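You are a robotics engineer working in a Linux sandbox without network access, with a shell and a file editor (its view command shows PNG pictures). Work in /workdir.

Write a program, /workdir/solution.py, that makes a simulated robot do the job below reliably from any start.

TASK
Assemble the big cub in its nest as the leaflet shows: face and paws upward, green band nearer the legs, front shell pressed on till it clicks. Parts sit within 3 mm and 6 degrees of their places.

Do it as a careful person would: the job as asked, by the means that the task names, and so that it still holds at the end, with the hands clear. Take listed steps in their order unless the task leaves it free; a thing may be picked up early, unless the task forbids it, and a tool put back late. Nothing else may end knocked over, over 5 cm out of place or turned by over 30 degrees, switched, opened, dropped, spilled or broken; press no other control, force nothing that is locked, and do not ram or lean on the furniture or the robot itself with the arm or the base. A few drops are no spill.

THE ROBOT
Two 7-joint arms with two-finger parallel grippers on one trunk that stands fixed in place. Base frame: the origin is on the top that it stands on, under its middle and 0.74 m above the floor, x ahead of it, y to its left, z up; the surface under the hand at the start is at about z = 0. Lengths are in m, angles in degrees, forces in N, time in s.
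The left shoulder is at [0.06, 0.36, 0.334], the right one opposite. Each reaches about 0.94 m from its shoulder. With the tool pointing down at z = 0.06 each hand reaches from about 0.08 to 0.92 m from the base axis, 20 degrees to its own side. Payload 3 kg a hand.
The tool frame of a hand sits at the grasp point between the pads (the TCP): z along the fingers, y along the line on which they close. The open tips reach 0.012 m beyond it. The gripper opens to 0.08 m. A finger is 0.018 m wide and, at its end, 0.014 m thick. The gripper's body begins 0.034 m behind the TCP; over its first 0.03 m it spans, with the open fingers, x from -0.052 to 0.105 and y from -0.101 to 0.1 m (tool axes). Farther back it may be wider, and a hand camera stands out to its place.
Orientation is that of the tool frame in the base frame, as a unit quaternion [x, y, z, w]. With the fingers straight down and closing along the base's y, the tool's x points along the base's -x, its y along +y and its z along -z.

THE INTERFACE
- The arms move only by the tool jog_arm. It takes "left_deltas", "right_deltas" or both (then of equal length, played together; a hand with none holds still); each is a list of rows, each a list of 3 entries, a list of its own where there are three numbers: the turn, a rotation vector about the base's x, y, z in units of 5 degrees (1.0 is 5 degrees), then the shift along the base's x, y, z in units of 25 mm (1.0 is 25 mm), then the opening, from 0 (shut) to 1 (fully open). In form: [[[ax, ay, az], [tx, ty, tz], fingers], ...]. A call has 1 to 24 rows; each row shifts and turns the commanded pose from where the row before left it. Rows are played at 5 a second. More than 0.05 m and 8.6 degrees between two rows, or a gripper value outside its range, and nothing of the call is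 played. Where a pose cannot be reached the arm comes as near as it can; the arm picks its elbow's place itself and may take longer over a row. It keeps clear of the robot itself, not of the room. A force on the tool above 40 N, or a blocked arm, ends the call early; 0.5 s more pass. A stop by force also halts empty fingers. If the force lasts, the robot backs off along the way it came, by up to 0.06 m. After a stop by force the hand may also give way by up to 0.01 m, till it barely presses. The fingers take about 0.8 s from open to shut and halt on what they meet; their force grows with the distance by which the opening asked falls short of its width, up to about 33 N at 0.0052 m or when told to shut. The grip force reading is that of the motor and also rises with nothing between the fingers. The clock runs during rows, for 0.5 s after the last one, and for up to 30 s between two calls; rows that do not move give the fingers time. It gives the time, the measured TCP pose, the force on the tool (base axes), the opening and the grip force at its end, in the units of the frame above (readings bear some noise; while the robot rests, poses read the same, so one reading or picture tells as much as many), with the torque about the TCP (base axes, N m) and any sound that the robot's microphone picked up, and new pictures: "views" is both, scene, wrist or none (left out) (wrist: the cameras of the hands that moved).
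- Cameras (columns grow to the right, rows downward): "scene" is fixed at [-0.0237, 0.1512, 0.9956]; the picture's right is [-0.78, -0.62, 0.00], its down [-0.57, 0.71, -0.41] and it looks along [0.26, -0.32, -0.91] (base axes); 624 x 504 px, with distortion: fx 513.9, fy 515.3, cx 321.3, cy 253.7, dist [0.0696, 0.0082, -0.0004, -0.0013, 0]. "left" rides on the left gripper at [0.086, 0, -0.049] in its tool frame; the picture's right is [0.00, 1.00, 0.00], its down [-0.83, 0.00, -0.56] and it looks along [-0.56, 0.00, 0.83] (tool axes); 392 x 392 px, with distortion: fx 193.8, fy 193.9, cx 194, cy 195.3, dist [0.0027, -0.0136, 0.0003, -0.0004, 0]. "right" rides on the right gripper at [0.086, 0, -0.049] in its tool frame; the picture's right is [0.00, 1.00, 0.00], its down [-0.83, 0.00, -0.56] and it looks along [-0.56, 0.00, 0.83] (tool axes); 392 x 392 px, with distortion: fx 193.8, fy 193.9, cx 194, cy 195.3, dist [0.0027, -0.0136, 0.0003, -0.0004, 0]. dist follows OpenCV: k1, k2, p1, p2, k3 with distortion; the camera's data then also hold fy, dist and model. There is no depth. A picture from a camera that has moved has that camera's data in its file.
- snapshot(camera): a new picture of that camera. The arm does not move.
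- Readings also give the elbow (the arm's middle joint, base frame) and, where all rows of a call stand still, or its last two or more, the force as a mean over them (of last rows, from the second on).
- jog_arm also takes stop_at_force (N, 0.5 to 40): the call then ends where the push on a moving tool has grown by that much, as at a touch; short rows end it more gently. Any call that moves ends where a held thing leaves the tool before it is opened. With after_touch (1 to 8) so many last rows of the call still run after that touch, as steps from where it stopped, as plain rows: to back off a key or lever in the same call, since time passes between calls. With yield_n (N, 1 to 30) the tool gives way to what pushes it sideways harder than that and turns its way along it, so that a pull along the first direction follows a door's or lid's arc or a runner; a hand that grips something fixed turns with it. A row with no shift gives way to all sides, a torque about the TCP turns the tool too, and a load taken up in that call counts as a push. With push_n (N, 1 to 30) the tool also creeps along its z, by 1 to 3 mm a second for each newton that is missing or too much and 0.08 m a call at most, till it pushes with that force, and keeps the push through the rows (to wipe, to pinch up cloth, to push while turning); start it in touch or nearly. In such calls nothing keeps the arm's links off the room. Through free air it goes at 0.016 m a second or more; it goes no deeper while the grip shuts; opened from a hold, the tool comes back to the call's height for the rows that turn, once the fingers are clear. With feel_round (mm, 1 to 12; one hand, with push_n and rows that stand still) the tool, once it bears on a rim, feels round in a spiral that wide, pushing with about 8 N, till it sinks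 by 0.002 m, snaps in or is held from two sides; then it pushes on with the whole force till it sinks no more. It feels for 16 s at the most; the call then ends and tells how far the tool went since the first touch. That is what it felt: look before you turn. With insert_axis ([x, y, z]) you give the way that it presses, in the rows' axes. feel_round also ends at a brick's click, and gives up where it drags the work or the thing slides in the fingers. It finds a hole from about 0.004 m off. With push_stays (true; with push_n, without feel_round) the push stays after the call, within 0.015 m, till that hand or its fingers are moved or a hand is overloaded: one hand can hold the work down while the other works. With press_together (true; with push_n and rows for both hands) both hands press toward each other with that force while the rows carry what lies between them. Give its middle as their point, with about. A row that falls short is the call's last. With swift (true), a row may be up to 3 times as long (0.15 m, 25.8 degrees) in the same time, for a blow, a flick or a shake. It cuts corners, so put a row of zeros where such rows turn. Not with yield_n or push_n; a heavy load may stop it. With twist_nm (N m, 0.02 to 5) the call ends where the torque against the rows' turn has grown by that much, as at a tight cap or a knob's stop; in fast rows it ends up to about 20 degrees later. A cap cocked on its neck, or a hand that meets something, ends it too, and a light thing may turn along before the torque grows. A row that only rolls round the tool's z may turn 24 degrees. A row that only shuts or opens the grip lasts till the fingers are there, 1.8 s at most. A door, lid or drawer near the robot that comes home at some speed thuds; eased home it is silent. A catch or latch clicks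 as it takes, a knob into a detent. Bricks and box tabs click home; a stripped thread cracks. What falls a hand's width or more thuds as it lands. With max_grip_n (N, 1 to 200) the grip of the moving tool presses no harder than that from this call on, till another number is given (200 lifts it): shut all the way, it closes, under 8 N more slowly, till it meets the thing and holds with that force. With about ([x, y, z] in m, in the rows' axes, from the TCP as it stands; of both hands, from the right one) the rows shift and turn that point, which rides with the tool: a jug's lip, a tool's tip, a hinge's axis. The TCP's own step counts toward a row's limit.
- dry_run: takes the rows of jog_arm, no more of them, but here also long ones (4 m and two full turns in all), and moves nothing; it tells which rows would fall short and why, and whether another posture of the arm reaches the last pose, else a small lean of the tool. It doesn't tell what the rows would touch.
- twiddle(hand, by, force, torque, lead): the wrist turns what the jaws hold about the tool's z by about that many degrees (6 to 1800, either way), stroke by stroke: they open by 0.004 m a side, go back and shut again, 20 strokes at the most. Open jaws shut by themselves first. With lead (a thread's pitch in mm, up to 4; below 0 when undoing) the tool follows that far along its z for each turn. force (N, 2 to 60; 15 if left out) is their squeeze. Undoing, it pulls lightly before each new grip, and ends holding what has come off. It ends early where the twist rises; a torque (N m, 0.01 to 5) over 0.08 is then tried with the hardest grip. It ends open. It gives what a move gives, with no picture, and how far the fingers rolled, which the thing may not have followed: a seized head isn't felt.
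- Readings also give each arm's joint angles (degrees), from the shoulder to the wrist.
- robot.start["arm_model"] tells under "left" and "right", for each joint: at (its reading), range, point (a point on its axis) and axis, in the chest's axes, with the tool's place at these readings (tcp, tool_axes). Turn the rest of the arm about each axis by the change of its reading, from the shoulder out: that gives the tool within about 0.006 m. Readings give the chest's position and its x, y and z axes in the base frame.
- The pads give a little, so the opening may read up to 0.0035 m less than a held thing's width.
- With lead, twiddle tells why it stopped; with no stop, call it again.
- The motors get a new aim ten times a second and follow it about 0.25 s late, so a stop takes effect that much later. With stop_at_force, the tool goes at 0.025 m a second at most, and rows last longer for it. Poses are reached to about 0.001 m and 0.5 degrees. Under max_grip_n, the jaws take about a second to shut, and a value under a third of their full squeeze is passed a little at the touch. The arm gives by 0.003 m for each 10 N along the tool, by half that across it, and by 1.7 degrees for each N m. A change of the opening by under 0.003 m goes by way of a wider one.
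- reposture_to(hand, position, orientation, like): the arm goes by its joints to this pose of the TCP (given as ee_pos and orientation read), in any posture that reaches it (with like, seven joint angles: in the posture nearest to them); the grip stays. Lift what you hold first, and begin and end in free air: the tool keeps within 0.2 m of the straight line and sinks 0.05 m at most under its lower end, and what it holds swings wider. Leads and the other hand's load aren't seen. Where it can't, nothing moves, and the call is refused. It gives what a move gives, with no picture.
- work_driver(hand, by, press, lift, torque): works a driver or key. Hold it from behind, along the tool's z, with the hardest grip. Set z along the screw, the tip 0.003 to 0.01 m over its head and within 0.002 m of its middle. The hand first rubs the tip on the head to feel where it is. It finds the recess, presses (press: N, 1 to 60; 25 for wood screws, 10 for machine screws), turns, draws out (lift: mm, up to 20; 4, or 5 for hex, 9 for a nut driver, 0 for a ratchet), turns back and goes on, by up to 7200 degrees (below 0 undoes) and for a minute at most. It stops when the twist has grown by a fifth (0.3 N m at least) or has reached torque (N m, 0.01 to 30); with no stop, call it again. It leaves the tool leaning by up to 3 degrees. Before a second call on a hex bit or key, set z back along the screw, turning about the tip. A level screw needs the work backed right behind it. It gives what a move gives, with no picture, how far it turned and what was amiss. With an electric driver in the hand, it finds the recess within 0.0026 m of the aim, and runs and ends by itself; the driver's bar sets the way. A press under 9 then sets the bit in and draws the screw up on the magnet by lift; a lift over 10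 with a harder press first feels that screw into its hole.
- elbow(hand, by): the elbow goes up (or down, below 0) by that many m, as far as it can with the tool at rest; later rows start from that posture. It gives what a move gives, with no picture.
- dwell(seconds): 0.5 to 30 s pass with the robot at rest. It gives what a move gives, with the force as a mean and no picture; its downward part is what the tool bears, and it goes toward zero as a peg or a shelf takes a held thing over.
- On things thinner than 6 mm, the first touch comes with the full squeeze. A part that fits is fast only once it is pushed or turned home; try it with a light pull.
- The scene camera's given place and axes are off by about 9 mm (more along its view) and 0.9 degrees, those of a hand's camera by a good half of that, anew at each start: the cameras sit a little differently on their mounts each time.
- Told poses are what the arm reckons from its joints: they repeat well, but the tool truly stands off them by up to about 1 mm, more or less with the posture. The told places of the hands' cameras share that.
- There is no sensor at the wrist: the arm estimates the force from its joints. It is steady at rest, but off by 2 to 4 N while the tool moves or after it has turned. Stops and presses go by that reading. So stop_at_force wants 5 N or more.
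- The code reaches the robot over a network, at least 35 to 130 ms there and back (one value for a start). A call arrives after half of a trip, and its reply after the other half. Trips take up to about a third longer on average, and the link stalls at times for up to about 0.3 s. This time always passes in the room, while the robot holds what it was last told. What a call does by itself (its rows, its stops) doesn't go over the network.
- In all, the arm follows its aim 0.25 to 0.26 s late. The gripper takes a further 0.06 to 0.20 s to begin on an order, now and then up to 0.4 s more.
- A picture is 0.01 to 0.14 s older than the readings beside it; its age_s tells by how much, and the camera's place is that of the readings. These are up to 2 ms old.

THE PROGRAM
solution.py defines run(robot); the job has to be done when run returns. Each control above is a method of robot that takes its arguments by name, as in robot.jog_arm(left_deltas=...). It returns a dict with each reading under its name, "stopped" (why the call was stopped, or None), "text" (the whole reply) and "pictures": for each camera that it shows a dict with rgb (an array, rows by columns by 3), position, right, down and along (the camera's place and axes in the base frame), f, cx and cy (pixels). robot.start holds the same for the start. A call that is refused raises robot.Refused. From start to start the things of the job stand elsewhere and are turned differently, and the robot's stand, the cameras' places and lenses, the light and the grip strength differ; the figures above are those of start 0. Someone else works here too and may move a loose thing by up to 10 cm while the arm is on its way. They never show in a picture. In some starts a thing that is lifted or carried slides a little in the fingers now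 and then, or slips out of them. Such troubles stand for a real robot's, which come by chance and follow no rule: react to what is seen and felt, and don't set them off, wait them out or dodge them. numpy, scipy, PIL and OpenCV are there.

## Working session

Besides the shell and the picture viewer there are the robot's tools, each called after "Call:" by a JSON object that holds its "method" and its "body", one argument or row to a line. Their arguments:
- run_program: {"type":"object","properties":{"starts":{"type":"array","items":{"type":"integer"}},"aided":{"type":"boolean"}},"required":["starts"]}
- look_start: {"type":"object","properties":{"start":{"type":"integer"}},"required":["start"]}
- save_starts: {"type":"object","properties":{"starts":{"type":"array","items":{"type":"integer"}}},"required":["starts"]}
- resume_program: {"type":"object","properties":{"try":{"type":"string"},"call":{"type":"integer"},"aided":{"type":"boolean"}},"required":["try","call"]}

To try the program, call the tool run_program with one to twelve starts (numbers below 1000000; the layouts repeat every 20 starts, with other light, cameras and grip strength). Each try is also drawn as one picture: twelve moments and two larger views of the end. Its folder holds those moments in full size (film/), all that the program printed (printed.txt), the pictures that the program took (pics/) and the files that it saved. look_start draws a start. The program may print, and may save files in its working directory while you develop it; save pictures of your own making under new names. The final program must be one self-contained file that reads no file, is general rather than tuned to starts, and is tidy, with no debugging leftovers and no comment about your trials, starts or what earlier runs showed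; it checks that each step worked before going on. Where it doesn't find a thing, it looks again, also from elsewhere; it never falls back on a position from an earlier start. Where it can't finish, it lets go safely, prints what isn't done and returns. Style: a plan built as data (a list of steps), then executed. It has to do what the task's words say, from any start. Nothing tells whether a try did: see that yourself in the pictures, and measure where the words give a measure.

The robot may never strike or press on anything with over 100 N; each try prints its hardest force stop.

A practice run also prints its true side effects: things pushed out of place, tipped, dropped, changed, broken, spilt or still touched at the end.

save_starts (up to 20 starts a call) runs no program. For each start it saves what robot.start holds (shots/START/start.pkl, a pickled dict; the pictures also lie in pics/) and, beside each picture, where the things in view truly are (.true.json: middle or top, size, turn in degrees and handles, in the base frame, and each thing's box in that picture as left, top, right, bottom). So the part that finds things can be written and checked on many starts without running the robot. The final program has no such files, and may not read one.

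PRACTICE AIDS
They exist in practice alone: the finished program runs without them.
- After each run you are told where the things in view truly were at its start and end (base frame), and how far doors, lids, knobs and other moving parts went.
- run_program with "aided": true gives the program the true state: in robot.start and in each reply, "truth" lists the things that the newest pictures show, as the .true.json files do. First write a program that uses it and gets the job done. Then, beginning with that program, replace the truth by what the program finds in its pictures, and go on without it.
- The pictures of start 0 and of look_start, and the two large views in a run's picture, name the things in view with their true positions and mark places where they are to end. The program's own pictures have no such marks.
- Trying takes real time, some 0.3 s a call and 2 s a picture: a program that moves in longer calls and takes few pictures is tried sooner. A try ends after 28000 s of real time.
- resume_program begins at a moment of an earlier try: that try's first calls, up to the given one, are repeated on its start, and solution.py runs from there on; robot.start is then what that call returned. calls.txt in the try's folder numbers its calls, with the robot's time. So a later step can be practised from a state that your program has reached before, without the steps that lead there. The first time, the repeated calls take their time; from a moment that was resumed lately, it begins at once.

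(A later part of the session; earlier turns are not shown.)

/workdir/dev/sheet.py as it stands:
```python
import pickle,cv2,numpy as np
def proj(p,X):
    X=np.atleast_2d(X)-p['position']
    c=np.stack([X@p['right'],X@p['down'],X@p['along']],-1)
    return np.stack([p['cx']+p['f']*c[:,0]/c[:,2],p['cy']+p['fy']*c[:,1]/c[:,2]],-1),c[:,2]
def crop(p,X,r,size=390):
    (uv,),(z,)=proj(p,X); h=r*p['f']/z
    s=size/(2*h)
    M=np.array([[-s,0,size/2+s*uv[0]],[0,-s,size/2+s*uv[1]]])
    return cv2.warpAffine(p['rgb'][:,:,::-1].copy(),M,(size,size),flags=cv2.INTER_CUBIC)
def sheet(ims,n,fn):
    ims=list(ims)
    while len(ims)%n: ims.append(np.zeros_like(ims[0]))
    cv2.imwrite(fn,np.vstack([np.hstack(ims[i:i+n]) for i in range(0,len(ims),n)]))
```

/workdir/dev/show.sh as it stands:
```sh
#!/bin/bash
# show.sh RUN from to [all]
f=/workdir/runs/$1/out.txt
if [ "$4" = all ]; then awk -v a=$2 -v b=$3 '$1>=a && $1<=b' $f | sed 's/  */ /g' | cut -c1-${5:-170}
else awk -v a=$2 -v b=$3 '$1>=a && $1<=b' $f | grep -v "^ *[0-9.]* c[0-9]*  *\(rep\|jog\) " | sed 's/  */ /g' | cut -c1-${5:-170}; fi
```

```bash
cd /workdir; dev/show.sh 027_start15 164 300 all 150 | grep -v " rep " | head -120
```

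```text
 164.0 c92 jog l gaze [178.8 -20.6 99.2] [-0.2 15.7 -0.3] F [ 4. 1.3 -2.3] op 0.0799 
 164.0 c93 look 18 verify/gaze left
 164.0 c93 fit inspect back shell [140.4 -20.3 10.4] [-0.7 0.1 -0.2] moved [-0.5 -0.1 0.4] [ 0.1 0.1 -0.2] m 0.93 seen 298
 164.0 c93 === choose left leg [ 253.4 -259.8 0. ] [-105.6 0. 0. ] ('left', 'leg', 30, 0, 0, -20) 90 0.0337 
 167.8 c94 jog l hover [178.8 -20.6 99.1] [-0.2 15.7 -0.3] F [ 3.2 1.4 -3.8] op 0.034 
 172.0 c96 jog l hover [ 245.4 -286.8 52.1] [-105.7 -19.9 0.1] F [ 1.4 -0.2 -1. ] op 0.05 
 172.0 c97 look 19 fetch/hover left
 172.0 c97 notice 19 [('leg', '[ 251.5 -258.8 0. ] [-105. 0. 0.]', 0.8)] missing []
 172.0 c97 fit fetch leg [ 251.5 -258.7 0.2] [-105. 0.3 0.2] moved [-0.1 0. 0.2] [0. 0.3 0.2] m 0.79 seen 253
 178.3 c98 jog l grip [ 244. -286.6 36.4] [-105.1 -19.8 0.1] F [ 0.5 -0.6 -2.3] op 0.034 
 179.9 c99 jog l grip [ 243.7 -286. 17. ] [-105.3 -19.9 0. ] F [1.6 1.1 0.6] op 0.034 
 179.9 c100 look 20 fetch/grip left
 179.9 c100 fit grip leg [ 251.8 -258.4 -0.4] [-104.9 -0.2 0.1] moved [-0.5 0.2 -0.4] [ 0.1 -0.2 0.1] m 0.14 seen 158
 179.9 c100 ## the leg is not between the fingers
 181.8 c101 jog l recover [ 244. -286. 52.2] [-105.1 -19.9 0. ] F [-1.8 1.4 -2.3] op 0.034 
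 181.8 c101 === choose left leg [ 251.5 -258.8 0. ] [-105. 0. 0.] ('left', 'leg', 36, 0, 0, -20) 143 0.0337 
 183.5 c102 jog l hover [ 244. -286. 52.] [-105.1 -19.9 0. ] F [-1.6 1.6 -2.1] op 0.034 
 186.0 c104 jog l hover [ 242.2 -291.8 52. ] [-105.1 -19.9 0. ] F [-0.5 3.6 0.2] op 0.05 
 186.0 c105 look 21 fetch/hover left
 186.0 c105 notice 21 [('leg', '[ 251.7 -259. 0. ] [-105. 0. 0.]', 0.7)] missing []
 186.0 c105 fit fetch leg [ 251.8 -258.8 0.3] [-105. 0.4 -0.2] moved [-0.2 -0. 0.3] [-0. 0.4 -0.2] m 0.81 seen 258
 190.2 c106 jog l grip [ 242.4 -292. 36.5] [-105.2 -19.8 0.1] F [ 1. 4.2 -0.6] op 0.034 
 191.8 c107 jog l grip [ 243.1 -292.3 16.4] [-105.2 -19.8 0.1] F [-1.9 -1.7 1. ] op 0.034 
 191.8 c108 look 22 fetch/grip left
 191.8 c108 fit grip leg [ 252.9 -258.5 0.2] [-106.4 0.4 -0. ] moved [-0.8 1. 0.2] [-1.4 0.4 -0. ] m 0.25 seen 134
 191.8 c108 ## the leg is not between the fingers
 194.1 c109 jog l recover [ 242.5 -291.9 51.7] [-105.3 -19.9 0. ] F [-0.9 -1.6 -1.1] op 0.034 
 194.1 c109 === choose left leg [ 251.7 -259. 0. ] [-105. 0. 0.] ('right', 'leg', 30, 0, 0, -20) 160 0.0337 
 204.5 c114 jog r hover [ 300.3 -360.2 499.8] [ 0.1 0. -0.1] F [ 0.4 0.5 -0.5] op 0.0337 
 219.2 c122 jog r hover [ 244. -286.2 51.8] [-105.2 -20.1 0.1] F [-2.6 -1.6 -0.5] op 0.0496 
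 219.2 c123 look 23 fetch/hover right
 219.2 c123 notice 23 [('arm', '[ 204.3 -193.3 -0. ] [-98.8 0. 0. ]', 0.5), ('leg', '[ 251.8 -259.6 0. ] [-104.8 0. 0. ]', 0.7)] missing []
 219.2 c123 fit fetch leg [ 251.8 -259.3 0.3] [-104.8 0.2 -0.3] moved [-0.3 -0. 0.3] [-0. 0.2 -0.3] m 0.86 seen 229
 223.5 c124 jog r grip [ 244.5 -286.6 37.1] [-104.6 -20.2 0.1] F [-3.8 -2.8 -0.6] op 0.0337 
 225.3 c125 jog r grip [ 244.3 -286.9 17.5] [-104.6 -20.2 0.1] F [0.8 1.6 0.7] op 0.0337 
 225.3 c126 look 24 fetch/grip right
 225.3 c126 fit grip leg [ 252.3 -259.2 -0.4] [-105. -0.2 0.4] moved [-0.6 0.4 -0.4] [-0.2 -0.2 0.4] m 0.31 seen 190
 225.3 c126 ## the leg is not between the fingers
 227.2 c127 jog r recover [ 244.6 -286.9 52.2] [-104.8 -20.1 0.1] F [ 3.4 1.1 -1.4] op 0.0337 
 227.2 c127 === choose left leg [ 251.8 -259.6 0. ] [-104.8 0. 0. ] ('left', 'leg', 30, 0, 0, -20) 164 0.0337 
 245.4 c136 jog l hover [299.8 359.9 499.5] [ 0.2 -0. 0.1] F [ 1.3 -1.8 0.1] op 0.034 
 252.6 c140 jog l hover [ 244.6 -287.3 51.6] [-104.7 -19.9 0.1] F [-1.8 -2.7 -0.2] op 0.05 
 252.6 c141 look 25 fetch/hover left
 252.6 c141 notice 25 [('leg', '[ 251.8 -258.6 -0. ] [-104.9 0. 0. ]', 0.8)] missing []
 252.6 c141 fit fetch leg [ 251.7 -259. -0.3] [-104.9 -0. 0.2] moved [ 0.4 0. -0.3] [ 0. -0. 0.2] m 0.80 seen 257
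 258.9 c142 jog l grip [ 244.8 -285.8 37. ] [-104.7 -19.9 0.1] F [-1.3 -1.4 0.9] op 0.0333 
 260.7 c143 jog l grip [ 244.6 -286. 17. ] [-104.7 -19.9 0.1] F [0.5 0.2 0. ] op 0.0333 
 260.7 c144 look 26 fetch/grip left
 260.7 c144 fit grip leg [ 252.1 -257.4 -0.1] [-105. 0.3 0. ] moved [-1.2 -0. -0.1] [-0.1 0.3 0. ] m 0.22 seen 156
 260.7 c144 ## the leg is not between the fingers
 262.6 c145 jog l recover [ 244.8 -286.4 52.4] [-104.7 -19.9 0.1] F [-0.4 -0.9 -1.4] op 0.0333 
 262.6 c145 === choose left leg [ 104.8 -150.6 0. ] [-78.9 0. 0. ] ('left', 'leg', 30, 0, 180, 30) 183 0.0337 
 265.0 c146 jog l hover [ 244.8 -286.4 52.1] [-104.7 -19.9 0.1] F [ 0. -0.6 -0.5] op 0.0333 
 274.9 c152 jog l hover [ 110. -178.1 52.2] [101. 29.8 0.1] F [-1.2 0.6 0.3] op 0.0492 
 274.9 c153 look 27 fetch/hover left
 274.9 c153 notice 27 [('arm', '[ 3.6 -215.5 -0. ] [95.5 0. 0. ]', 0.8), ('arm', '[ 201.8 -191.9 0. ] [-96.8 0. 0. ]', 0.7), ('leg', '[ 104.2 -150.6 0
 274.9 c153 fit fetch leg [ 104.2 -150.7 0.1] [-80.2 -0.1 -0. ] moved [ 0.1 -0. 0.1] [-0. -0.1 -0. ] m 0.91 seen 288
 281.3 c154 jog l grip [ 109.3 -177.9 37.5] [99.6 29.7 -0.1] F [0.4 0.3 0.7] op 0.0333 
 282.9 c155 jog l grip [ 108.9 -177.4 17.5] [99.6 29.7 -0.1] F [-1.1 0.3 1.5] op 0.0333 
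 282.9 c156 look 28 fetch/grip left
 282.9 c156 fit grip leg [ 104.2 -151.1 -0.3] [-80.2 -0.4 0.2] moved [ 0.5 -0.1 -0.3] [ 0.1 -0.4 0.2] m 0.88 seen 422
 285.1 c157 jog l grip [ 108.9 -177.4 17.5] [99.6 29.7 -0.1] F [ 0. -0.1 0.8] op 0.0185 
 286.9 c158 jog l fetch [ 108.8 -177.6 52.2] [99.6 29.7 -0.1] F [-1.5 0.7 0. ] op 0.0185 
 286.9 c159 look 29 fit/fetch left
 286.9 c159 truth [([0.107, -0.171, 0.048], -170.0, 1)]
 286.9 c159 fit gauge leg [ 104. -150.9 34.4] [-80.1 -0.2 0.7] moved [-0.3 0.1 0.3] [-0.1 0.3 0.4] m 0.83 seen 297
 286.9 c159 grasp [27.1 0.1 17.5] [-179.9 29.6 0.6] part [ 104. -150.9 34.4] [-80.1 -0.2 0.7]
 296.2 c165 jog l deliver [101.5 3.1 61.4] [-30.3 29.8 0.6] F [ 3.3 -1.1 -0.6] op 0.0185 
 296.2 c166 look 30 deliver/line_up left
 296.2 c166 truth [([0.107, 0.001, 0.057], 63.0, 5)]
 296.2 c166 fit gauge leg [124.8 -10.8 44.1] [149.4 0.2 0.1] moved [-0.2 0.1 0.3] [-0.1 0.3 0.1] m 0.16 seen 137
 296.2 c166 fit gauge leg [124.9 -10.9 44.3] [149. 0.6 0.2] moved [-0.3 0.1 0.5] [-0.5 0.7 0.1] m 0.20 seen 138
 296.2 c166 fit gauge leg [125.6 -8.4 42.8] [154. -0.7 -1.1] moved [ 0.4 -2.4 -1. ] [ 4.5 -0.7 -1.2] m 0.27 seen 138
 296.2 c166 fit gauge leg [123.3 -13.4 44.1] [144.1 1.1 0.4] moved [-0.2 3.1 0.3] [-5.4 1.2 0.4] m 0.25 seen 137
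 296.2 c166 fit gauge leg [125.3 -11. 44.2] [149.1 1.3 0.5] moved [-0.7 0.1 0.4] [-0.4 1.3 0.5] m 0.23 seen 134
 296.2 c166 fit gauge leg [123.9 -11.2 51.8] [149.4 8.8 3.1] moved [0.4 0.9 8. ] [-0.2 8.8 3.1] m 0.18 seen 141
 296.2 c166 fit gauge leg [123.5 -9.8 39.6] [150.3 -8.5 1.1] moved [ 1.5 -0. -4.2] [ 0.7 -8.4 1.1] m 0.24 seen 128
 296.2 c166 fit gauge leg [127.1 -6.8 43.5] [158.3 0.6 -0.2] moved [-0.1 -4.5 -0.3] [ 8.7 0.7 -0.2] m 0.22 seen 135
 296.2 c166 fit gauge leg [121.6 -14.4 43.1] [141.6 -1.8 4.1] moved [ 0.8 4.8 -0.7] [-7.9 -1.7 4.1] m 0.23 seen 134
 296.2 c166 fit gauge leg [122.4 -9.4 43.7] [150.6 1.2 2.1] moved [ 2.6 0.2 -0.1] [1. 1.3 2.1] m 0.16 seen 143
 296.2 c166 fit gauge leg [127.7 -11.6 41.9] [150.4 -2.7 -0.8] moved [-3. -0.6 -1.9] [ 0.8 -2.7 -0.8] m 0.24 seen 144
 296.2 c166 fit gauge leg [125. -10.6 45.7] [149.9 -1.6 1. ] moved [-0.2 -0.2 1.9] [ 0.3 -1.5 1. ] m 0.15 seen 122
 296.2 c166 fit gauge leg [123.6 -10.5 42. ] [148.6 -0.1 0.3] moved [ 1. 0.4 -1.8] [-0.9 0. 0.2] m 0.22 seen 146
 296.2 c166 grasp [27.1 0.1 17.5] [-179.9 29.6 0.6] part [124.7 -10.6 43.8] [149.5 -0.1 0. ]
 296.2 c166 ## cannot see how the leg sits in the fingers
```

View /workdir/runs/027_start15/film.png

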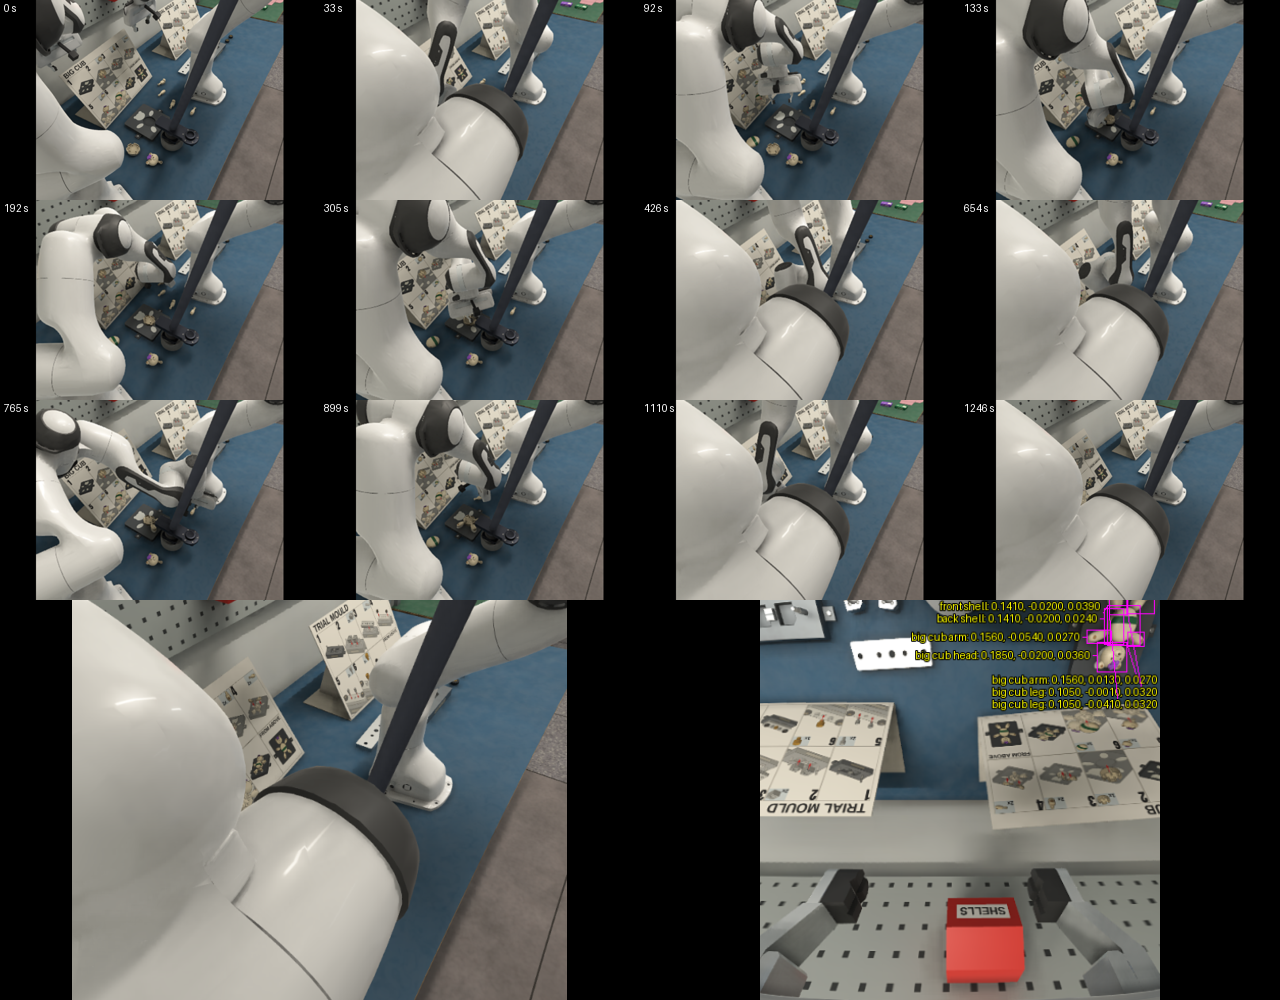

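```bash
cd /workdir/dev; cat view.py; python3 view.py 027_start15 20r 24r 30r 30 20 24
```

```text
# python3 view.py RUN n1 n2 ...  -> /tmp/v.png : crops round the TCP with the outline of the held part as believed
from off import *
import sys
def overlay(k,items,centre,r,size=420,draw=True):
    view=inv(k.eye); c=apply(view,centre); uv=k.project(c); h=r*k.focal[0]/c[2]; s=size/(2*h)
    M=np.array([[-s,0,size/2+s*uv[0]],[0,-s,size/2+s*uv[1]]])
    im=cv2.warpAffine(np.clip(k.rgb[:,:,::-1],0,255).astype(np.uint8),M,(size,size),flags=cv2.INTER_CUBIC)
    if items and draw:
        its=[(sh,view@m) for sh,m in [*items,*k.fingers]]
        for i in range(len(items)):
            try: e=Drawing(k,its,k.window(apply(its[i][1],its[i][0].points),8),3).outline([i],1.5)
            except Exception as ex: continue
            for p,a,b in zip(k.project(e['place']),e['inner'],e['outer']):
                q=M@np.r_[p,1]; cv2.circle(im,(int(round(q[0])),int(round(q[1]))),1,(0,0,255) if TRUST[a,b]>0 else (255,0,0),-1)
    return im
def items_of(k):
    p=k.p; it=[]
    if p['held']: it.append((KINDS[p['held'][0]].shape,k.tool@inv(p['held'][1])))
    for n,m in p['fitted'].items(): it.append((KINDS[n.split()[-1] if n.split()[-1] in KINDS else n].shape,m))
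    it+=[(KINDS[n].shape,m) for n,m in p['loose']]
    return it
def getlook(run,n,L=None):
    L=L or pickle.load(open(f'/workdir/runs/{run}/log.pkl','rb')); p=L[n]
    h=FH(); h.op=p['opening']; h.correction=p['H']
    first=[q for q in L if q['side']==p['side']][0]; h.op=first['opening']; Look(first,h); h.op=p['opening']
    k=Look(p,h); k.p=p; return k
if __name__=='__main__':
    from sheet import sheet
    run=sys.argv[1]; L=pickle.load(open(f'/workdir/runs/{run}/log.pkl','rb')); ims=[]
    for a in sys.argv[2:]:
        raw=a.endswith('r'); wide=a.endswith('w'); n=int(a.rstrip('rw')); k=getlook(run,n,L)
        im=overlay(k,items_of(k),apply(k.tool,(0,0,0.012)),0.12 if wide else 0.055,draw=not (raw or wide))
        cv2.putText(im,f"{n} {k.p['tag']}",(4,14),0,0.45,(0,255,255),1); ims.append(im)
    sheet(ims,min(len(ims),3),'/tmp/v.png')
```

View /tmp/v.png

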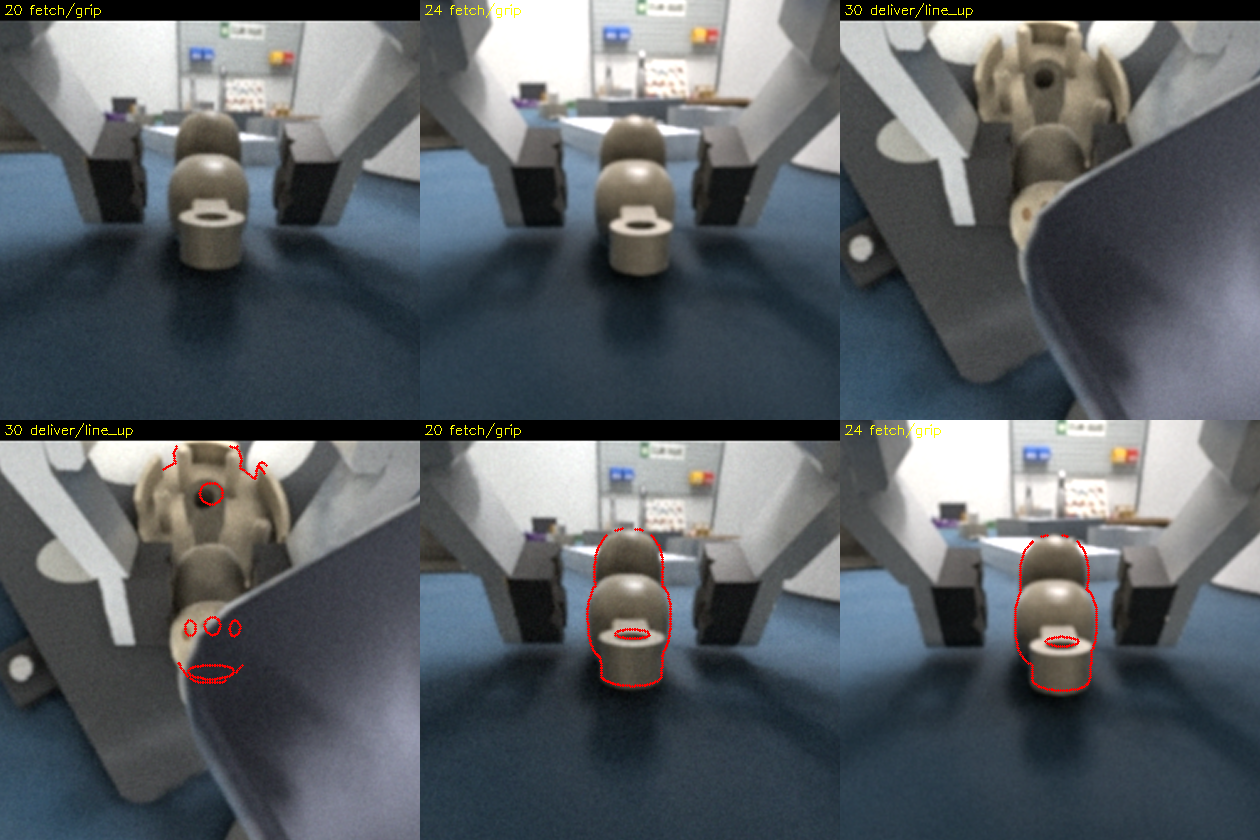

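```bash
cd /workdir; dev/show.sh 027_start15 503 516 all 170; echo; dev/show.sh 027_start15 698 762 all 170 | grep -v "fit gauge"; echo; dev/show.sh 027_start15 895 915 all 200; echo;  dev/show.sh 027_start15 1160 1233 all 150 | grep -v "fit inspect" | head -60
```

```text
 505.9 c290 jog r grip [ 191.3 -147.8 36.9] [75.4 30.3 0.1] F [ 0.8 0.6 -2.9] op 0.034 
 507.7 c291 jog r grip [ 191.4 -147.2 17.3] [75.4 30.2 0. ] F [ 1.2 -0.5 -1.4] op 0.034 
 507.7 c292 look 49 fetch/grip right
 507.7 c292 fit grip leg [ 197.9 -120.9 0.1] [-105. 0.1 -0. ] moved [ 0.3 -0.2 0.1] [-0. 0.1 -0. ] m 0.92 seen 399
 509.1 c293 jog r grip [ 190.1 -146.9 17.4] [75.3 30.2 -0. ] F [ 1.1 -1.1 -2.2] op 0.034 
 511.1 c294 jog r grip [ 190.1 -146.9 17.4] [75.4 30.2 0. ] F [ 0.8 -1.1 -2.3] op 0.0185 
 513.8 c295 jog r fetch [ 189.7 -146.8 51.8] [75.4 30.2 0. ] F [ 0.8 -2.5 -2.2] op 0.0007 stopped in row 6 (right hand): the held thing left the tool; the commanded pose 
 513.8 c295 ## the leg is not in the fingers
 515.4 c296 jog r recover [ 189.7 -146.8 51.9] [75.4 30.2 0. ] F [ 0.7 -2.4 -2. ] op 0.0007 

 698.9 c401 jog l hover [ 199.1 -221.9 49.4] [-98. 0.2 -0. ] F [-1.1 0.3 -1.7] op 0.0466 
 698.9 c402 look 70 fetch/hover left
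 698.9 c402 notice 70 [] missing []
 698.9 c402 fit fetch arm [ 202.6 -191.7 -0.3] [-97.6 -0.6 -0.8] moved [-0.4 -0.5 -0.3] [ 0.2 -0.6 -0.8] m 0.90 seen 241
 701.1 c403 jog l grip [ 198.9 -222. 34.5] [-98. 0.2 -0. ] F [-1.3 -1.4 0.2] op 0.0303 
 702.9 c404 jog l grip [ 199.1 -222.2 15. ] [-98. 0.2 -0. ] F [ 0.8 -0.3 0.1] op 0.0303 
 702.9 c405 look 71 fetch/grip left
 702.9 c405 fit grip arm [ 202.9 -191.3 -0.8] [-97.8 -1.1 -0.5] moved [-0.9 -0.3 -0.8] [ 0.1 -1.1 -0.5] m 0.72 seen 231
 705.0 c406 jog l grip [ 199.1 -222.1 14.6] [-98. 0.2 -0. ] F [-0.1 1.2 0.1] op 0.0155 
 706.8 c407 jog l fetch [ 198.5 -222. 49.6] [-98. 0.2 -0. ] F [ 0.6 3. -1.8] op 0.0155 
 706.8 c408 look 72 fit/fetch left
 706.8 c408 truth [([0.2, -0.212, 0.044], 173.0, 3)]
 706.8 c408 grasp [30.9 0.2 14.4] [-1.2 1.4 -2.4] part [ 202.1 -191.8 34.4] [-96.9 -1.3 2.4]
 712.2 c409 rep l travel [ 183.3 -183. 83.5] [-177.8 0.1 0.1] F [ 2.6 -1.4 -1.1] op 0.0 [ 58 26 18 125 -16 30 -90] stopped (left hand): the held thing left the tool; the 
 712.2 c409 ## the left arm was stopped on its route
 713.9 c410 jog l recover [ 183.3 -183. 83.3] [-177.8 0.1 0.1] F [ 0.6 -1.3 -1.2] op 0.0 
 715.3 c411 jog l release [ 183.3 -182.9 83.3] [-177.8 0.1 0.1] F [ 0.2 -1. -0.8] op 0.02 
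 716.9 c412 jog l release [ 183. -182.6 118.2] [-177.7 0.1 0.1] F [ 2.5 -0.7 -0.4] op 0.02 
 718.3 c413 jog l release [ 183.1 -182.6 118.1] [-177.8 0.1 0.1] F [ 1.2 -0.2 -0.6] op 0.05 
 718.3 c414 look 73 recover/release left
 718.3 c414 TILTED big cub arm [0.163, -0.175, 0.008] -83.0 111
 718.3 c414 notice 73 [('arm', '[ 184.9 -181.1 12.1] [-173. 0. 111.]', 1.2)] missing []
 722.4 c415 jog l gaze [ 183. -182.6 118.1] [-177.8 0.1 0.1] F [-0.6 0.5 -1.4] op 0.0799 
 726.5 c416 rep l travel [179.6 -21.4 99.2] [-0.1 15.7 -0. ] F [ 4. 1.6 -1.7] op 0.0799 [ 62 6 8 151 28 31 45] 
 727.3 c417 jog l gaze [179.5 -21.4 99.1] [-0.2 15.7 -0. ] F [ 4.3 1.5 -1.8] op 0.0799 
 727.3 c418 look 74 verify/gaze left
 727.3 c418 TILTED big cub arm [0.163, -0.175, 0.008] -83.0 111
 727.3 c418 fit inspect back shell [140.1 -20.1 10.3] [-0.9 -0. -0. ] moved [-0. 0. 0.5] [-0.3 -0. -0. ] m 0.90 seen 273
 727.3 c418 fit inspect leg [124.7 -10.8 18.3] [151.7 -0.5 0.3] moved [-0. 0.3 0.6] [-0.2 -0.5 0.3] m 0.93 seen 188
 727.3 c418 fit inspect leg [124.6 -29.3 18.1] [-150.6 0.1 0.5] moved [-0.3 -0.1 0.3] [0.4 0.1 0.5] m 0.94 seen 186
 727.3 c418 === choose left arm [ 4.1 -215.6 -0. ] [95.7 0. 0. ] ('left', 'arm', 30, 0, 180, -10) 179 0.0308 
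 732.3 c419 jog l hover [179.5 -21.4 99.1] [-0.2 15.7 -0. ] F [ 2.4 0.9 -2.3] op 0.0329 
 733.8 c420 rep l travel [138.3 -86.7 77.9] [-32.4 7.6 0.7] F [ 2.6 4.2 -0.7] op 0.0307 [ 61 16 17 142 0 28 45] 
 733.8 c421 REFUSED left [61, 16, 17, 142, 0, 28, 45] [62, 26, 24, 133, -25, 25, 43] [0, -57, 0, 139, 0, 97, 0]
 735.0 c422 jog l reposture [131.8 -94.7 75.3] [-36.1 6.6 0.6] F [2.4 1.4 0.4] op 0.0307 
 736.0 c423 jog l reposture [ 124. -103.6 73.2] [-40.2 6. 0.3] F [ 1.4 -0.6 -2. ] op 0.0307 
 737.0 c424 jog l reposture [ 115.5 -112.6 71.7] [-44.2 4.9 0.5] F [ 1.6 1.3 -2.5] op 0.0307 
 738.0 c425 jog l reposture [ 106.7 -120.7 69.8] [-48.2 4.1 0.4] F [ 2. 3.6 -1.5] op 0.0307 
 739.0 c426 jog l reposture [ 97.8 -128.6 67.7] [-52.2 3. 0.2] F [ 2.5 0.6 -1.4] op 0.0307 
 740.1 c427 jog l reposture [ 88.1 -137.5 66. ] [-56.2 1.8 0.1] F [ 3.5 0.5 -1.6] op 0.0307 
 741.4 c428 jog l reposture [ 78.3 -145.1 64.3] [-60. 1.3 0.3] F [ 2.4 2.2 -1.5] op 0.0307 
 742.8 c429 jog l reposture [ 67.8 -153.1 63.4] [-63.8 0.1 0.1] F [ 2.1 0.7 -1. ] op 0.0307 
 742.8 c430 REFUSED left [61, 26, 25, 133, -26, 26, 44] [67, 32, 24, 129, -49, 17, 49] [0, -57, 0, 139, 0, 97, 0]
 744.2 c431 jog l reposture [ 57.4 -160.5 62. ] [-67.3 -1.8 -0. ] F [ 3.2 -1. -0.9] op 0.0307 
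 745.6 c432 jog l reposture [ 48. -166.8 59.3] [-70.8 -3.5 0.1] F [ 3.4 1. -0.6] op 0.0307 
 746.9 c433 jog l reposture [ 36.9 -172.4 57.3] [-74. -5.4 0.2] F [ 1.7 -0.4 -1.2] op 0.0307 
 748.2 c434 jog l reposture [ 26. -177.1 55.5] [-77.4 -6.9 -0. ] F [ 2.3 2. -1.7] op 0.0307 
 749.6 c435 jog l reposture [ 13.8 -181.1 52.9] [-80.8 -8.6 0. ] F [ 1.8 2.8 -0.8] op 0.0307 
 751.0 c436 jog l reposture [ 1.2 -184.4 50.6] [-84.5 -10.2 -0.1] F [ 1.4 1.3 -0.8] op 0.0307 
 752.4 c437 jog l hover [ 1.3 -184.4 51.2] [-84.5 -10.2 -0.1] F [ 1.6 2.6 -1.4] op 0.0466 
 752.4 c438 look 75 fetch/hover left
 752.4 c438 TILTED big cub arm [0.163, -0.175, 0.008] -83.0 111
 752.4 c438 notice 75 [('arm', '[ 1.6 -214.7 0. ] [94.2 0. 0. ]', 0.7)] missing []
 752.4 c438 fit fetch arm [ 1.8 -214.2 -0.8] [94.3 -1.7 -1.5] moved [ 0.4 -0.3 -0.8] [ 0.1 -1.7 -1.5] m 0.87 seen 221
 754.8 c439 jog l grip [ 0.9 -184.8 50.3] [-84.5 -10.2 -0.1] F [ 0.8 -0.1 -1.7] op 0.0307 
 756.7 c440 jog l grip [ 1. -184.5 32.2] [-84.5 -10.2 -0.1] F [1.4 2.2 0.8] op 0.0307 
 756.7 c441 look 76 fetch/grip left
 756.7 c441 TILTED big cub arm [0.163, -0.175, 0.008] -83.0 111
 756.7 c441 fit grip arm [ 1.4 -213.8 -1.2] [94.3 -1.8 -1.8] moved [ 0.9 0.1 -1.2] [ 0.1 -1.8 -1.8] m 0.90 seen 225
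 758.0 c442 jog l grip [ 1. -184.7 32.5] [-84.5 -10.2 -0.1] F [1.2 1.9 1.5] op 0.0307 
 760.2 c443 jog l grip [ 1. -184.7 32.4] [-84.5 -10.2 -0.1] F [2.2 3.5 1.4] op 0.0 
 760.2 c443 ## the arm is not in the fingers
 761.9 c444 jog l recover [ 1. -184.7 32.4] [-84.5 -10.2 -0.1] F [1.7 3.9 0.5] op 0.0 

 895.8 c536 jog l hover [ 182.9 -175.8 64.2] [-126.3 -0.1 -0.1] F [ 1.1 -0.4 1.7] op 0.03 
 895.8 c537 look 91 fetch/hover left
 895.8 c537 TILTED big cub arm [0.194, -0.174, 0.008] -36.0 111
 895.8 c537 notice 91 [('arm', '[ 213.1 -161.6 12.1] [-126.3 0. 111. ]', 0.8)] missing []
 895.8 c537 fit fetch arm [ 213.2 -161.5 12.5] [-126.3 0.5 111.3] moved [-0.2 0.5 -0.2] [-0.5 -0.2 0.3] m 0.87 seen 190
 899.4 c538 jog l roll [ 181.9 -175.9 49.4] [-126.3 -0.1 -0.1] F [-0.1 -1. 1.2] op 0.0 
 901.5 c539 jog l roll [ 181.8 -175.7 33.4] [-126.3 -0.1 -0.1] F [-0.5 2.5 -0.5] op 0.0 
 902.7 c540 jog l bear_down [ 181.9 -175.8 30.4] [-126.3 -0.1 -0.1] F [1. 0.2 0. ] op 0.0 
 903.9 c541 jog l bear_down [ 181.8 -175.8 29.7] [-126.3 -0.1 -0.1] F [ 2.3 -0.1 1.1] op 0.0 
 905.1 c542 jog l bear_down [ 181.8 -175.9 28.6] [-126.3 -0.1 -0.1] F [0.8 0.4 0.8] op 0.0 
 906.3 c543 jog l bear_down [ 181.8 -176. 28.3] [-126.3 -0.1 0.1] F [2.1 0.9 2.8] op 0.0 
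 907.6 c544 jog l bear_down [ 181.8 -176. 28.3] [-126.3 -0.1 0.1] F [1.6 1.3 3.4] op 0.0 
 908.8 c545 jog l bear_down [ 181.9 -176.1 28.3] [-126.3 -0.1 0.1] F [1.7 2.7 4.7] op 0.0 
 910.9 c546 jog l roll [ 196.1 -187.7 30.8] [-126.3 0. 0. ] F [0.5 2.1 1.1] op 0.0 stopped in row 8 (left hand): the force on the tool passed its limit at 40 N (the readings are from after the stop); 
 912.6 c547 jog l roll [ 196.2 -187.3 64.5] [-126.3 -0.1 -0.1] F [ 1.3 0.6 -3.9] op 0.0 
 914.2 c548 jog l roll [ 196.3 -187.6 65.4] [-126.1 0. 0. ] F [-0.1 1.4 -1.3] op 0.0503 
 914.2 c549 look 92 fetch/roll left
 914.2 c549 TILTED big cub arm [0.202, -0.18, 0.009] 146.0 50
 914.2 c549 notice 92 [('arm', '[ 207.9 -158.8 12.1] [-127.3 0. -111. ]', 0.8)] missing []
 914.2 c549 === choose right arm [ 207.9 -158.8 12.1] [-127.3 0. -111. ] ('left', 'arm', 'roll', -111, 0) 0 0.014 ASIDE

1163.2 c692 jog r approach [137.8 -20.9 53.3] [-179.8 -0.6 0.1] F [-0.3 -1.6 -0.6] op 0.0488 
1163.2 c693 look 122 deliver/line_up right
1163.2 c693 truth [([0.141, -0.021, 0.049], -90.0, 1)]
1163.2 c693 fit gauge front shell [141.6 -21.8 39.7] [0.1 0. 0.1] moved [ 0. -0. -0.] [-0. -0.6 -0. ] m 0.84 seen 247
1163.2 c693 grasp [-3.1 0.1 13.9] [-179.9 -0. 0.2] part [141.6 -21.8 39.7] [0.1 0. 0.1]
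1163.2 c693 fit sight_seat back shell [141.8 -21.7 10.4] [ 0.5 -0. -0. ] moved [ 0.1 -0.1 0. ] [ 0.3 -0. -0. ] m 0.60 seen 69
1167.0 c694 jog r bear_down [137.8 -21. 50.4] [-179.3 -0.5 0.5] F [-0.6 -1.9 -0.5] op 0.0488 
1168.2 c695 jog r bear_down [137.8 -21.2 47.3] [-179.3 -0.5 0.5] F [-1.5 -1.4 0. ] op 0.0488 
1169.5 c696 jog r bear_down [137.7 -20.9 45.4] [-179.3 -0.5 0.5] F [-1. -1.5 0.9] op 0.0488 
1170.7 c697 jog r bear_down [137.6 -20.5 44.5] [-179.3 -0.5 0.5] F [-2.6 -0.6 1.2] op 0.0488 snap
1171.9 c698 jog r bear_down [137.7 -20.6 44.3] [-179.3 -0.3 0.3] F [-3.4 0. 3.4] op 0.0488 
1173.1 c699 jog r bear_down [137.7 -20.5 44.2] [-179.3 -0.3 0.3] F [-4.2 -1. 6.4] op 0.0488 
1175.0 c700 jog r release [137.6 -20.5 44.3] [-179.3 -0.3 0.3] F [-1.7 -2.1 1. ] op 0.064 
1176.6 c701 jog r release [138.4 -20.8 76.9] [-179.3 -0.7 0.5] F [-1.5 -1.1 -1.8] op 0.064 
1177.8 c702 jog r release [138.4 -20.7 77. ] [-179.3 -0.7 0.5] F [-1.6 -0.8 -2.2] op 0.0799 
1177.8 c703 look 123 deliver/release right
1183.8 c704 rep r travel [155.1 -22.6 83.2] [135. 0.1 0.1] F [-0.8 0.3 -1.8] op 0.0799 [ 69 2 5 164 -1 13 -60] 
1187.0 c705 rep r travel [180.7 -20.6 101.3] [ 0. 15.7 0. ] F [ 0.6 1.1 -1.5] op 0.0799 [ 64 1 4 158 30 30 41] 
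1187.9 c706 jog r gaze [180.7 -20.6 101.3] [ 0.1 15.7 0. ] F [ 0.3 1. -1.1] op 0.0799 
1187.9 c707 look 124 verify/gaze right
1192.9 c708 rep r travel [195.8 11.9 87.7] [-13.1 24.1 -29.3] F [-1.3 1.1 -1.9] op 0.0799 [ 63 20 1 132 15 64 60] 
1193.7 c709 jog r gaze [195.6 12. 87.9] [-12.9 24.1 -29.2] F [-1.1 0.8 -1.8] op 0.0799 
1193.7 c710 look 125 verify/gaze right
1198.8 c711 rep r travel [177.7 -0.8 92.6] [ 4.3 37.8 5.2] F [ 0.4 1.8 -1. ] op 0.0799 [ 57 11 4 147 45 51 20] 
1200.6 c712 rep r travel [196. -53.7 87.1] [12.9 23.8 29.4] F [-0.9 1.1 0.2] op 0.0799 [ 52 3 5 161 77 38 -22] 
1201.4 c713 jog r gaze [196.2 -53.7 87.4] [12.7 23.8 29.3] F [-0.8 0.8 0.1] op 0.0799 
1201.4 c714 look 126 verify/gaze right
1201.4 c714 ## the left leg is off its seat
1201.4 c714 ## the head is off its seat
1201.4 c714 ## the left arm is off its seat
1201.4 c714 ## the right leg is off its seat
1201.4 c714 ## the front shell is off its seat
1201.4 c714 ## the right arm is off its seat
1211.0 c715 rep r travel [187.1 -41.1 94.2] [ 6.4 24.5 12. ] F [ 0.1 2. -0.4] op 0.0799 [ 55 2 7 159 53 34 11] 
1212.6 c716 rep r travel [180. -16.4 107. ] [-0.2 15.7 -0. ] F [-1.2 2.8 0.5] op 0.0799 [ 59 1 10 157 29 31 42] 
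1213.4 c717 jog r gaze [179.9 -16.5 106.9] [-0.2 15.7 -0. ] F [-1.1 2.9 0.5] op 0.0799 
1213.4 c718 look 127 verify/gaze right
1223.7 c719 rep r travel [195.3 16.9 92.9] [-12.6 23.8 -29.1] F [-2.8 0.7 -3.8] op 0.0799 [ 62 19 2 131 14 65 61] 
1224.5 c720 jog r gaze [195.1 17. 92.7] [-12.6 23.8 -29.2] F [-3.1 1.3 -3.5] op 0.0799 
1224.5 c721 look 128 verify/gaze right
1230.2 c722 rep r travel [176.7 4.6 97.7] [ 4.5 37.3 5. ] F [-1.4 1.8 -2.1] op 0.0799 [ 57 10 4 146 44 51 21] 
1231.9 c723 rep r travel [194.6 -49.9 93. ] [12.6 24.1 29.3] F [-0.4 2.6 -0.2] op 0.0799 [ 52 2 5 161 76 38 -20] 
1232.7 c724 jog r gaze [194.8 -49.7 93.3] [12.7 24.1 29.2] F [-0.2 2. 0. ] op 0.0799 
1232.7 c725 look 129 verify/gaze right
1232.7 c725 ## the left leg is off its seat
1232.7 c725 ## the head is off its seat
1232.7 c725 ## the left arm is off its seat
1232.7 c725 ## the right leg is off its seat
1232.7 c725 ## the front shell is off its seat
1232.7 c725 ## the right arm is off its seat
1232.7 c725 ## the left leg is turned by 3.8 degrees
1232.7 c725 ## the left leg is turned by 3.8 degrees
1232.7 c725 ## the right leg is turned by -4.1 degrees
1232.7 c725 ## the right leg is turned by -4.1 degrees
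```

```bash
cd /workdir; dev/show.sh 027_start15 1177 1202 x 150 | head -40; cd dev; cat t19.py; python3 view.py 027_start15 123w 124w 125w 123 124 125; sed -n 436,442p ../runs/027_start15/calls.txt | cut -c1-600
```

```text
1177.8 c703 look 123 deliver/release right
1177.8 c703 fit inspect leg [126.2 -12.5 19.4] [150.2 -0.6 -0.7] moved [-0.3 0.1 0.3] [-1.3 -0.6 -0.7] m 0.86 seen 75
1177.8 c703 fit inspect leg [126.2 -30.8 19.2] [-150.4 -1. 0.2] moved [-0.3 0.1 0.1] [ 1.1 -1. 0.2] m 0.88 seen 80
1177.8 c703 fit inspect arm [150.5 -8.2 19.3] [69.5 -1.1 0.7] moved [ 0.1 -0.1 0.1] [-0.3 -1.1 0.7] m 0.88 seen 121
1177.8 c703 fit inspect arm [150.9 -34.9 19.3] [-71.2 -1.7 -0.9] moved [0.3 0.5 0.1] [ 0.4 -1.7 -0.9] m 0.91 seen 113
1177.8 c703 fit inspect head [160.3 -21.4 19.8] [0.4 0.2 0.1] moved [0.1 0. 0.7] [-0.1 0.2 0.1] m 0.83 seen 491
1177.8 c703 fit inspect front shell [142.3 -21.2 32.3] [ 1.1 -0.9 -0.3] moved [0.3 0.2 0.1] [ 0.8 -0.9 -0.3] m 0.86 seen 250
1187.9 c707 look 124 verify/gaze right
1187.9 c707 fit inspect leg [124.8 -11.9 22.4] [149.9 -0.4 -0.6] moved [-0. 0.1 1.5] [-1.8 -0.4 -0.6] m 0.94 seen 162
1187.9 c707 fit inspect leg [125.1 -30.4 21.7] [-150.8 -0.1 0.6] moved [-0. 0.3 0.8] [ 0.6 -0.1 0.6] m 0.91 seen 155
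1187.9 c707 fit inspect arm [149.2 -7.4 21.7] [71.2 -1.5 0.4] moved [0.5 0. 0.8] [ 1.3 -1.5 0.4] m 0.88 seen 91
1187.9 c707 fit inspect arm [149.3 -34.2 21.6] [-72.6 -1.1 -0.2] moved [ 0.5 -0. 0.8] [-1.1 -1.1 -0.2] m 0.91 seen 99
1187.9 c707 fit inspect head [157.9 -20.9 22.5] [ 0.4 0.1 -0.3] moved [-1.1 -0.1 1.7] [-0.3 0.1 -0.3] m 0.71 seen 179
1187.9 c707 fit inspect front shell [140.7 -20.6 34.1] [ 0.9 -0.1 -0.2] moved [-0.1 0.3 0.6] [ 0.4 -0.1 -0.2] m 0.90 seen 297
1193.7 c710 look 125 verify/gaze right
1193.7 c710 fit inspect leg [126. -8.6 25.2] [151.1 0.4 1.5] moved [-0.7 -0.1 1.7] [-0.3 0.4 1.5] m 0.90 seen 119
1193.7 c710 fit inspect leg [125.7 -26.8 24.5] [-149.3 -0.9 1.2] moved [0.1 1. 1.1] [ 2.3 -0.9 1.2] m 0.78 seen 94
1193.7 c710 fit inspect arm [149.4 -4. 25.2] [70.7 0.7 0.3] moved [0.6 0. 1.7] [1.1 0.7 0.3] m 0.85 seen 101
1193.7 c710 fit inspect arm [149.7 -30.3 24.9] [-72.9 -2.1 -0.2] moved [0.9 0.2 1.5] [-1.2 -2.1 -0.2] m 0.83 seen 55
1193.7 c710 fit inspect head [158.2 -17.7 25.9] [ 1.4 -0.7 -1.6] moved [-0.7 -0.6 2.4] [ 1. -0.7 -1.6] m 0.70 seen 197
1193.7 c710 fit inspect front shell [141.2 -18. 35.7] [ 1.4 -0.5 -6.2] moved [ 0.2 -0.9 0.2] [ 1.2 -0.5 -6.2] m 0.88 seen 218
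1201.4 c714 look 126 verify/gaze right
1201.4 c714 fit inspect leg [125.1 -8.7 22.2] [153.8 1.3 -0.7] moved [ 0.1 0.4 -1. ] [ 2.4 1.3 -0.7] m 0.38 seen 116
1201.4 c714 fit inspect leg [125.7 -8.5 22.2] [157. -0.7 1. ] moved [-0.4 0. -1. ] [ 0.6 -0.7 1. ] m 0.51 seen 120
1201.4 c714 fit inspect leg [125.8 -8.6 22.4] [147.7 1.3 -0.4] moved [-0.5 -0. -0.9] [ 1.3 1.3 -0.4] m 0.18 seen 73
1201.4 c714 fit inspect leg [125.6 -8.8 21.9] [156.9 -0.7 1.7] moved [-0.3 0.3 -1.3] [-4.5 -0.7 1.7] m 0.56 seen 116
1201.4 c714 fit inspect leg [125.6 -8.4 22.9] [141. 0.3 -0.3] moved [-0.3 -0.1 -0.3] [-0.4 0.3 -0.3] m 0.09 seen 76
1201.4 c714 fit inspect leg [125.5 -8.9 22.8] [165.5 -0.4 1. ] moved [-0.2 0.4 -0.4] [-0.9 -0.4 1. ] m 0.17 seen 101
1201.4 c714 fit inspect leg [125.2 -8.2 23.7] [136.3 -0.4 0.1] moved [0.2 0. 0.4] [-0.1 -0.4 0.1] m 0.03 seen 78
1201.4 c714 fit inspect leg [125. -26. 23.7] [-151.3 -0.5 -0.6] moved [0.4 0. 0.3] [ 0.3 -0.5 -0.6] m 0.15 seen 120
1201.4 c714 fit inspect leg [125.4 -25.7 23.3] [-144.8 0.4 -0. ] moved [-0.1 -0. 0. ] [ 1.8 0.4 -0. ] m 0.16 seen 162
1201.4 c714 fit inspect leg [125.6 -26.3 22.7] [-157.9 0.1 1.1] moved [-0. 0.5 -0.5] [-1.3 0.1 1.1] m 0.16 seen 118
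1201.4 c714 fit inspect leg [125.7 -26.2 23.1] [-144.1 1.1 -1.7] moved [ 0. 0.5 -0.2] [-2.5 1.1 -1.7] m 0.29 seen 154
1201.4 c714 fit inspect leg [125.7 -26.1 22.7] [-162. -0.5 0.1] moved [-0.2 0.4 -0.5] [-0.3 -0.5 0.1] m 0.05 seen 117
1201.4 c714 fit inspect leg [124.9 -26.2 23.4] [-131.2 -2.3 2.6] moved [ 0.6 -0. 0.1] [ 5.4 -2.3 2.6] m 0.34 seen 132
1201.4 c714 fit inspect leg [125.7 -25.2 23.5] [-166.7 -0.1 0.1] moved [-0.4 -0.5 0.1] [-0.1 -0.1 0.1] m 0.09 seen 122
1201.4 c714 fit inspect arm [149.2 -5.5 21.9] [69. 1.7 0.7] moved [-0.7 -0.3 -1.3] [-0.6 1.7 0.7] m 0.74 seen 40
1201.4 c714 fit inspect arm [149.8 -29.7 23.3] [-73.8 0. -0.8] moved [0.4 0.5 0. ] [-2.1 0. -0.8] m 0.16 seen 100
1201.4 c714 fit inspect arm [148.8 -29.1 23.4] [-66.5 -0.6 -0. ] moved [-0.5 -0.2 0.1] [ 0.3 -0.6 -0. ] m 0.15 seen 96
1201.4 c714 fit inspect arm [150.1 -30. 23.4] [-78. 1.5 -1.2] moved [0.7 0.8 0.1] [-1.3 1.5 -1.2] m 0.26 seen 113
from view import *
from sheet import sheet
ims=[]
for a in sys.argv[1:]:
    run,n=a.split(':'); k=getlook(run,int(n)); p=k.p
    items=[(NEST,p['nest'])]+[(KINDS[n.split()[-1] if n.split()[-1] in KINDS else n].shape,m) for n,m in p['fitted'].items()]
    whole = Shape([(apply(inv(p['nest']) @ m, s.points) / MM, s.faces, s.paint) for s, m in items])
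    held=[(KINDS[p['held'][0]].shape,k.tool@inv(p['held'][1]))] if p['held'] else []
    for mm,reach in ((1.5,5),(4,14)):
        f=Fit(k,whole,p['nest'],spreads(mm, mm, mm * 0.7, 0.1, 0.1, 0.5),held,reach); print(a,fmt(inv(p['nest'])@f.place),f.match,f.seen)
    ims.append(overlay(k,[(whole,p['nest'])]+held,p['nest'][:3,3]+(0,0,0.02),0.09,560))
sheet(ims,2,'/tmp/v.png')
436 754.8 s jog_arm
437 756.7 s jog_arm
438 756.8 s snapshot
439 758.0 s jog_arm
440 760.2 s jog_arm
441 761.9 s jog_arm
442 763.3 s jog_arm
```

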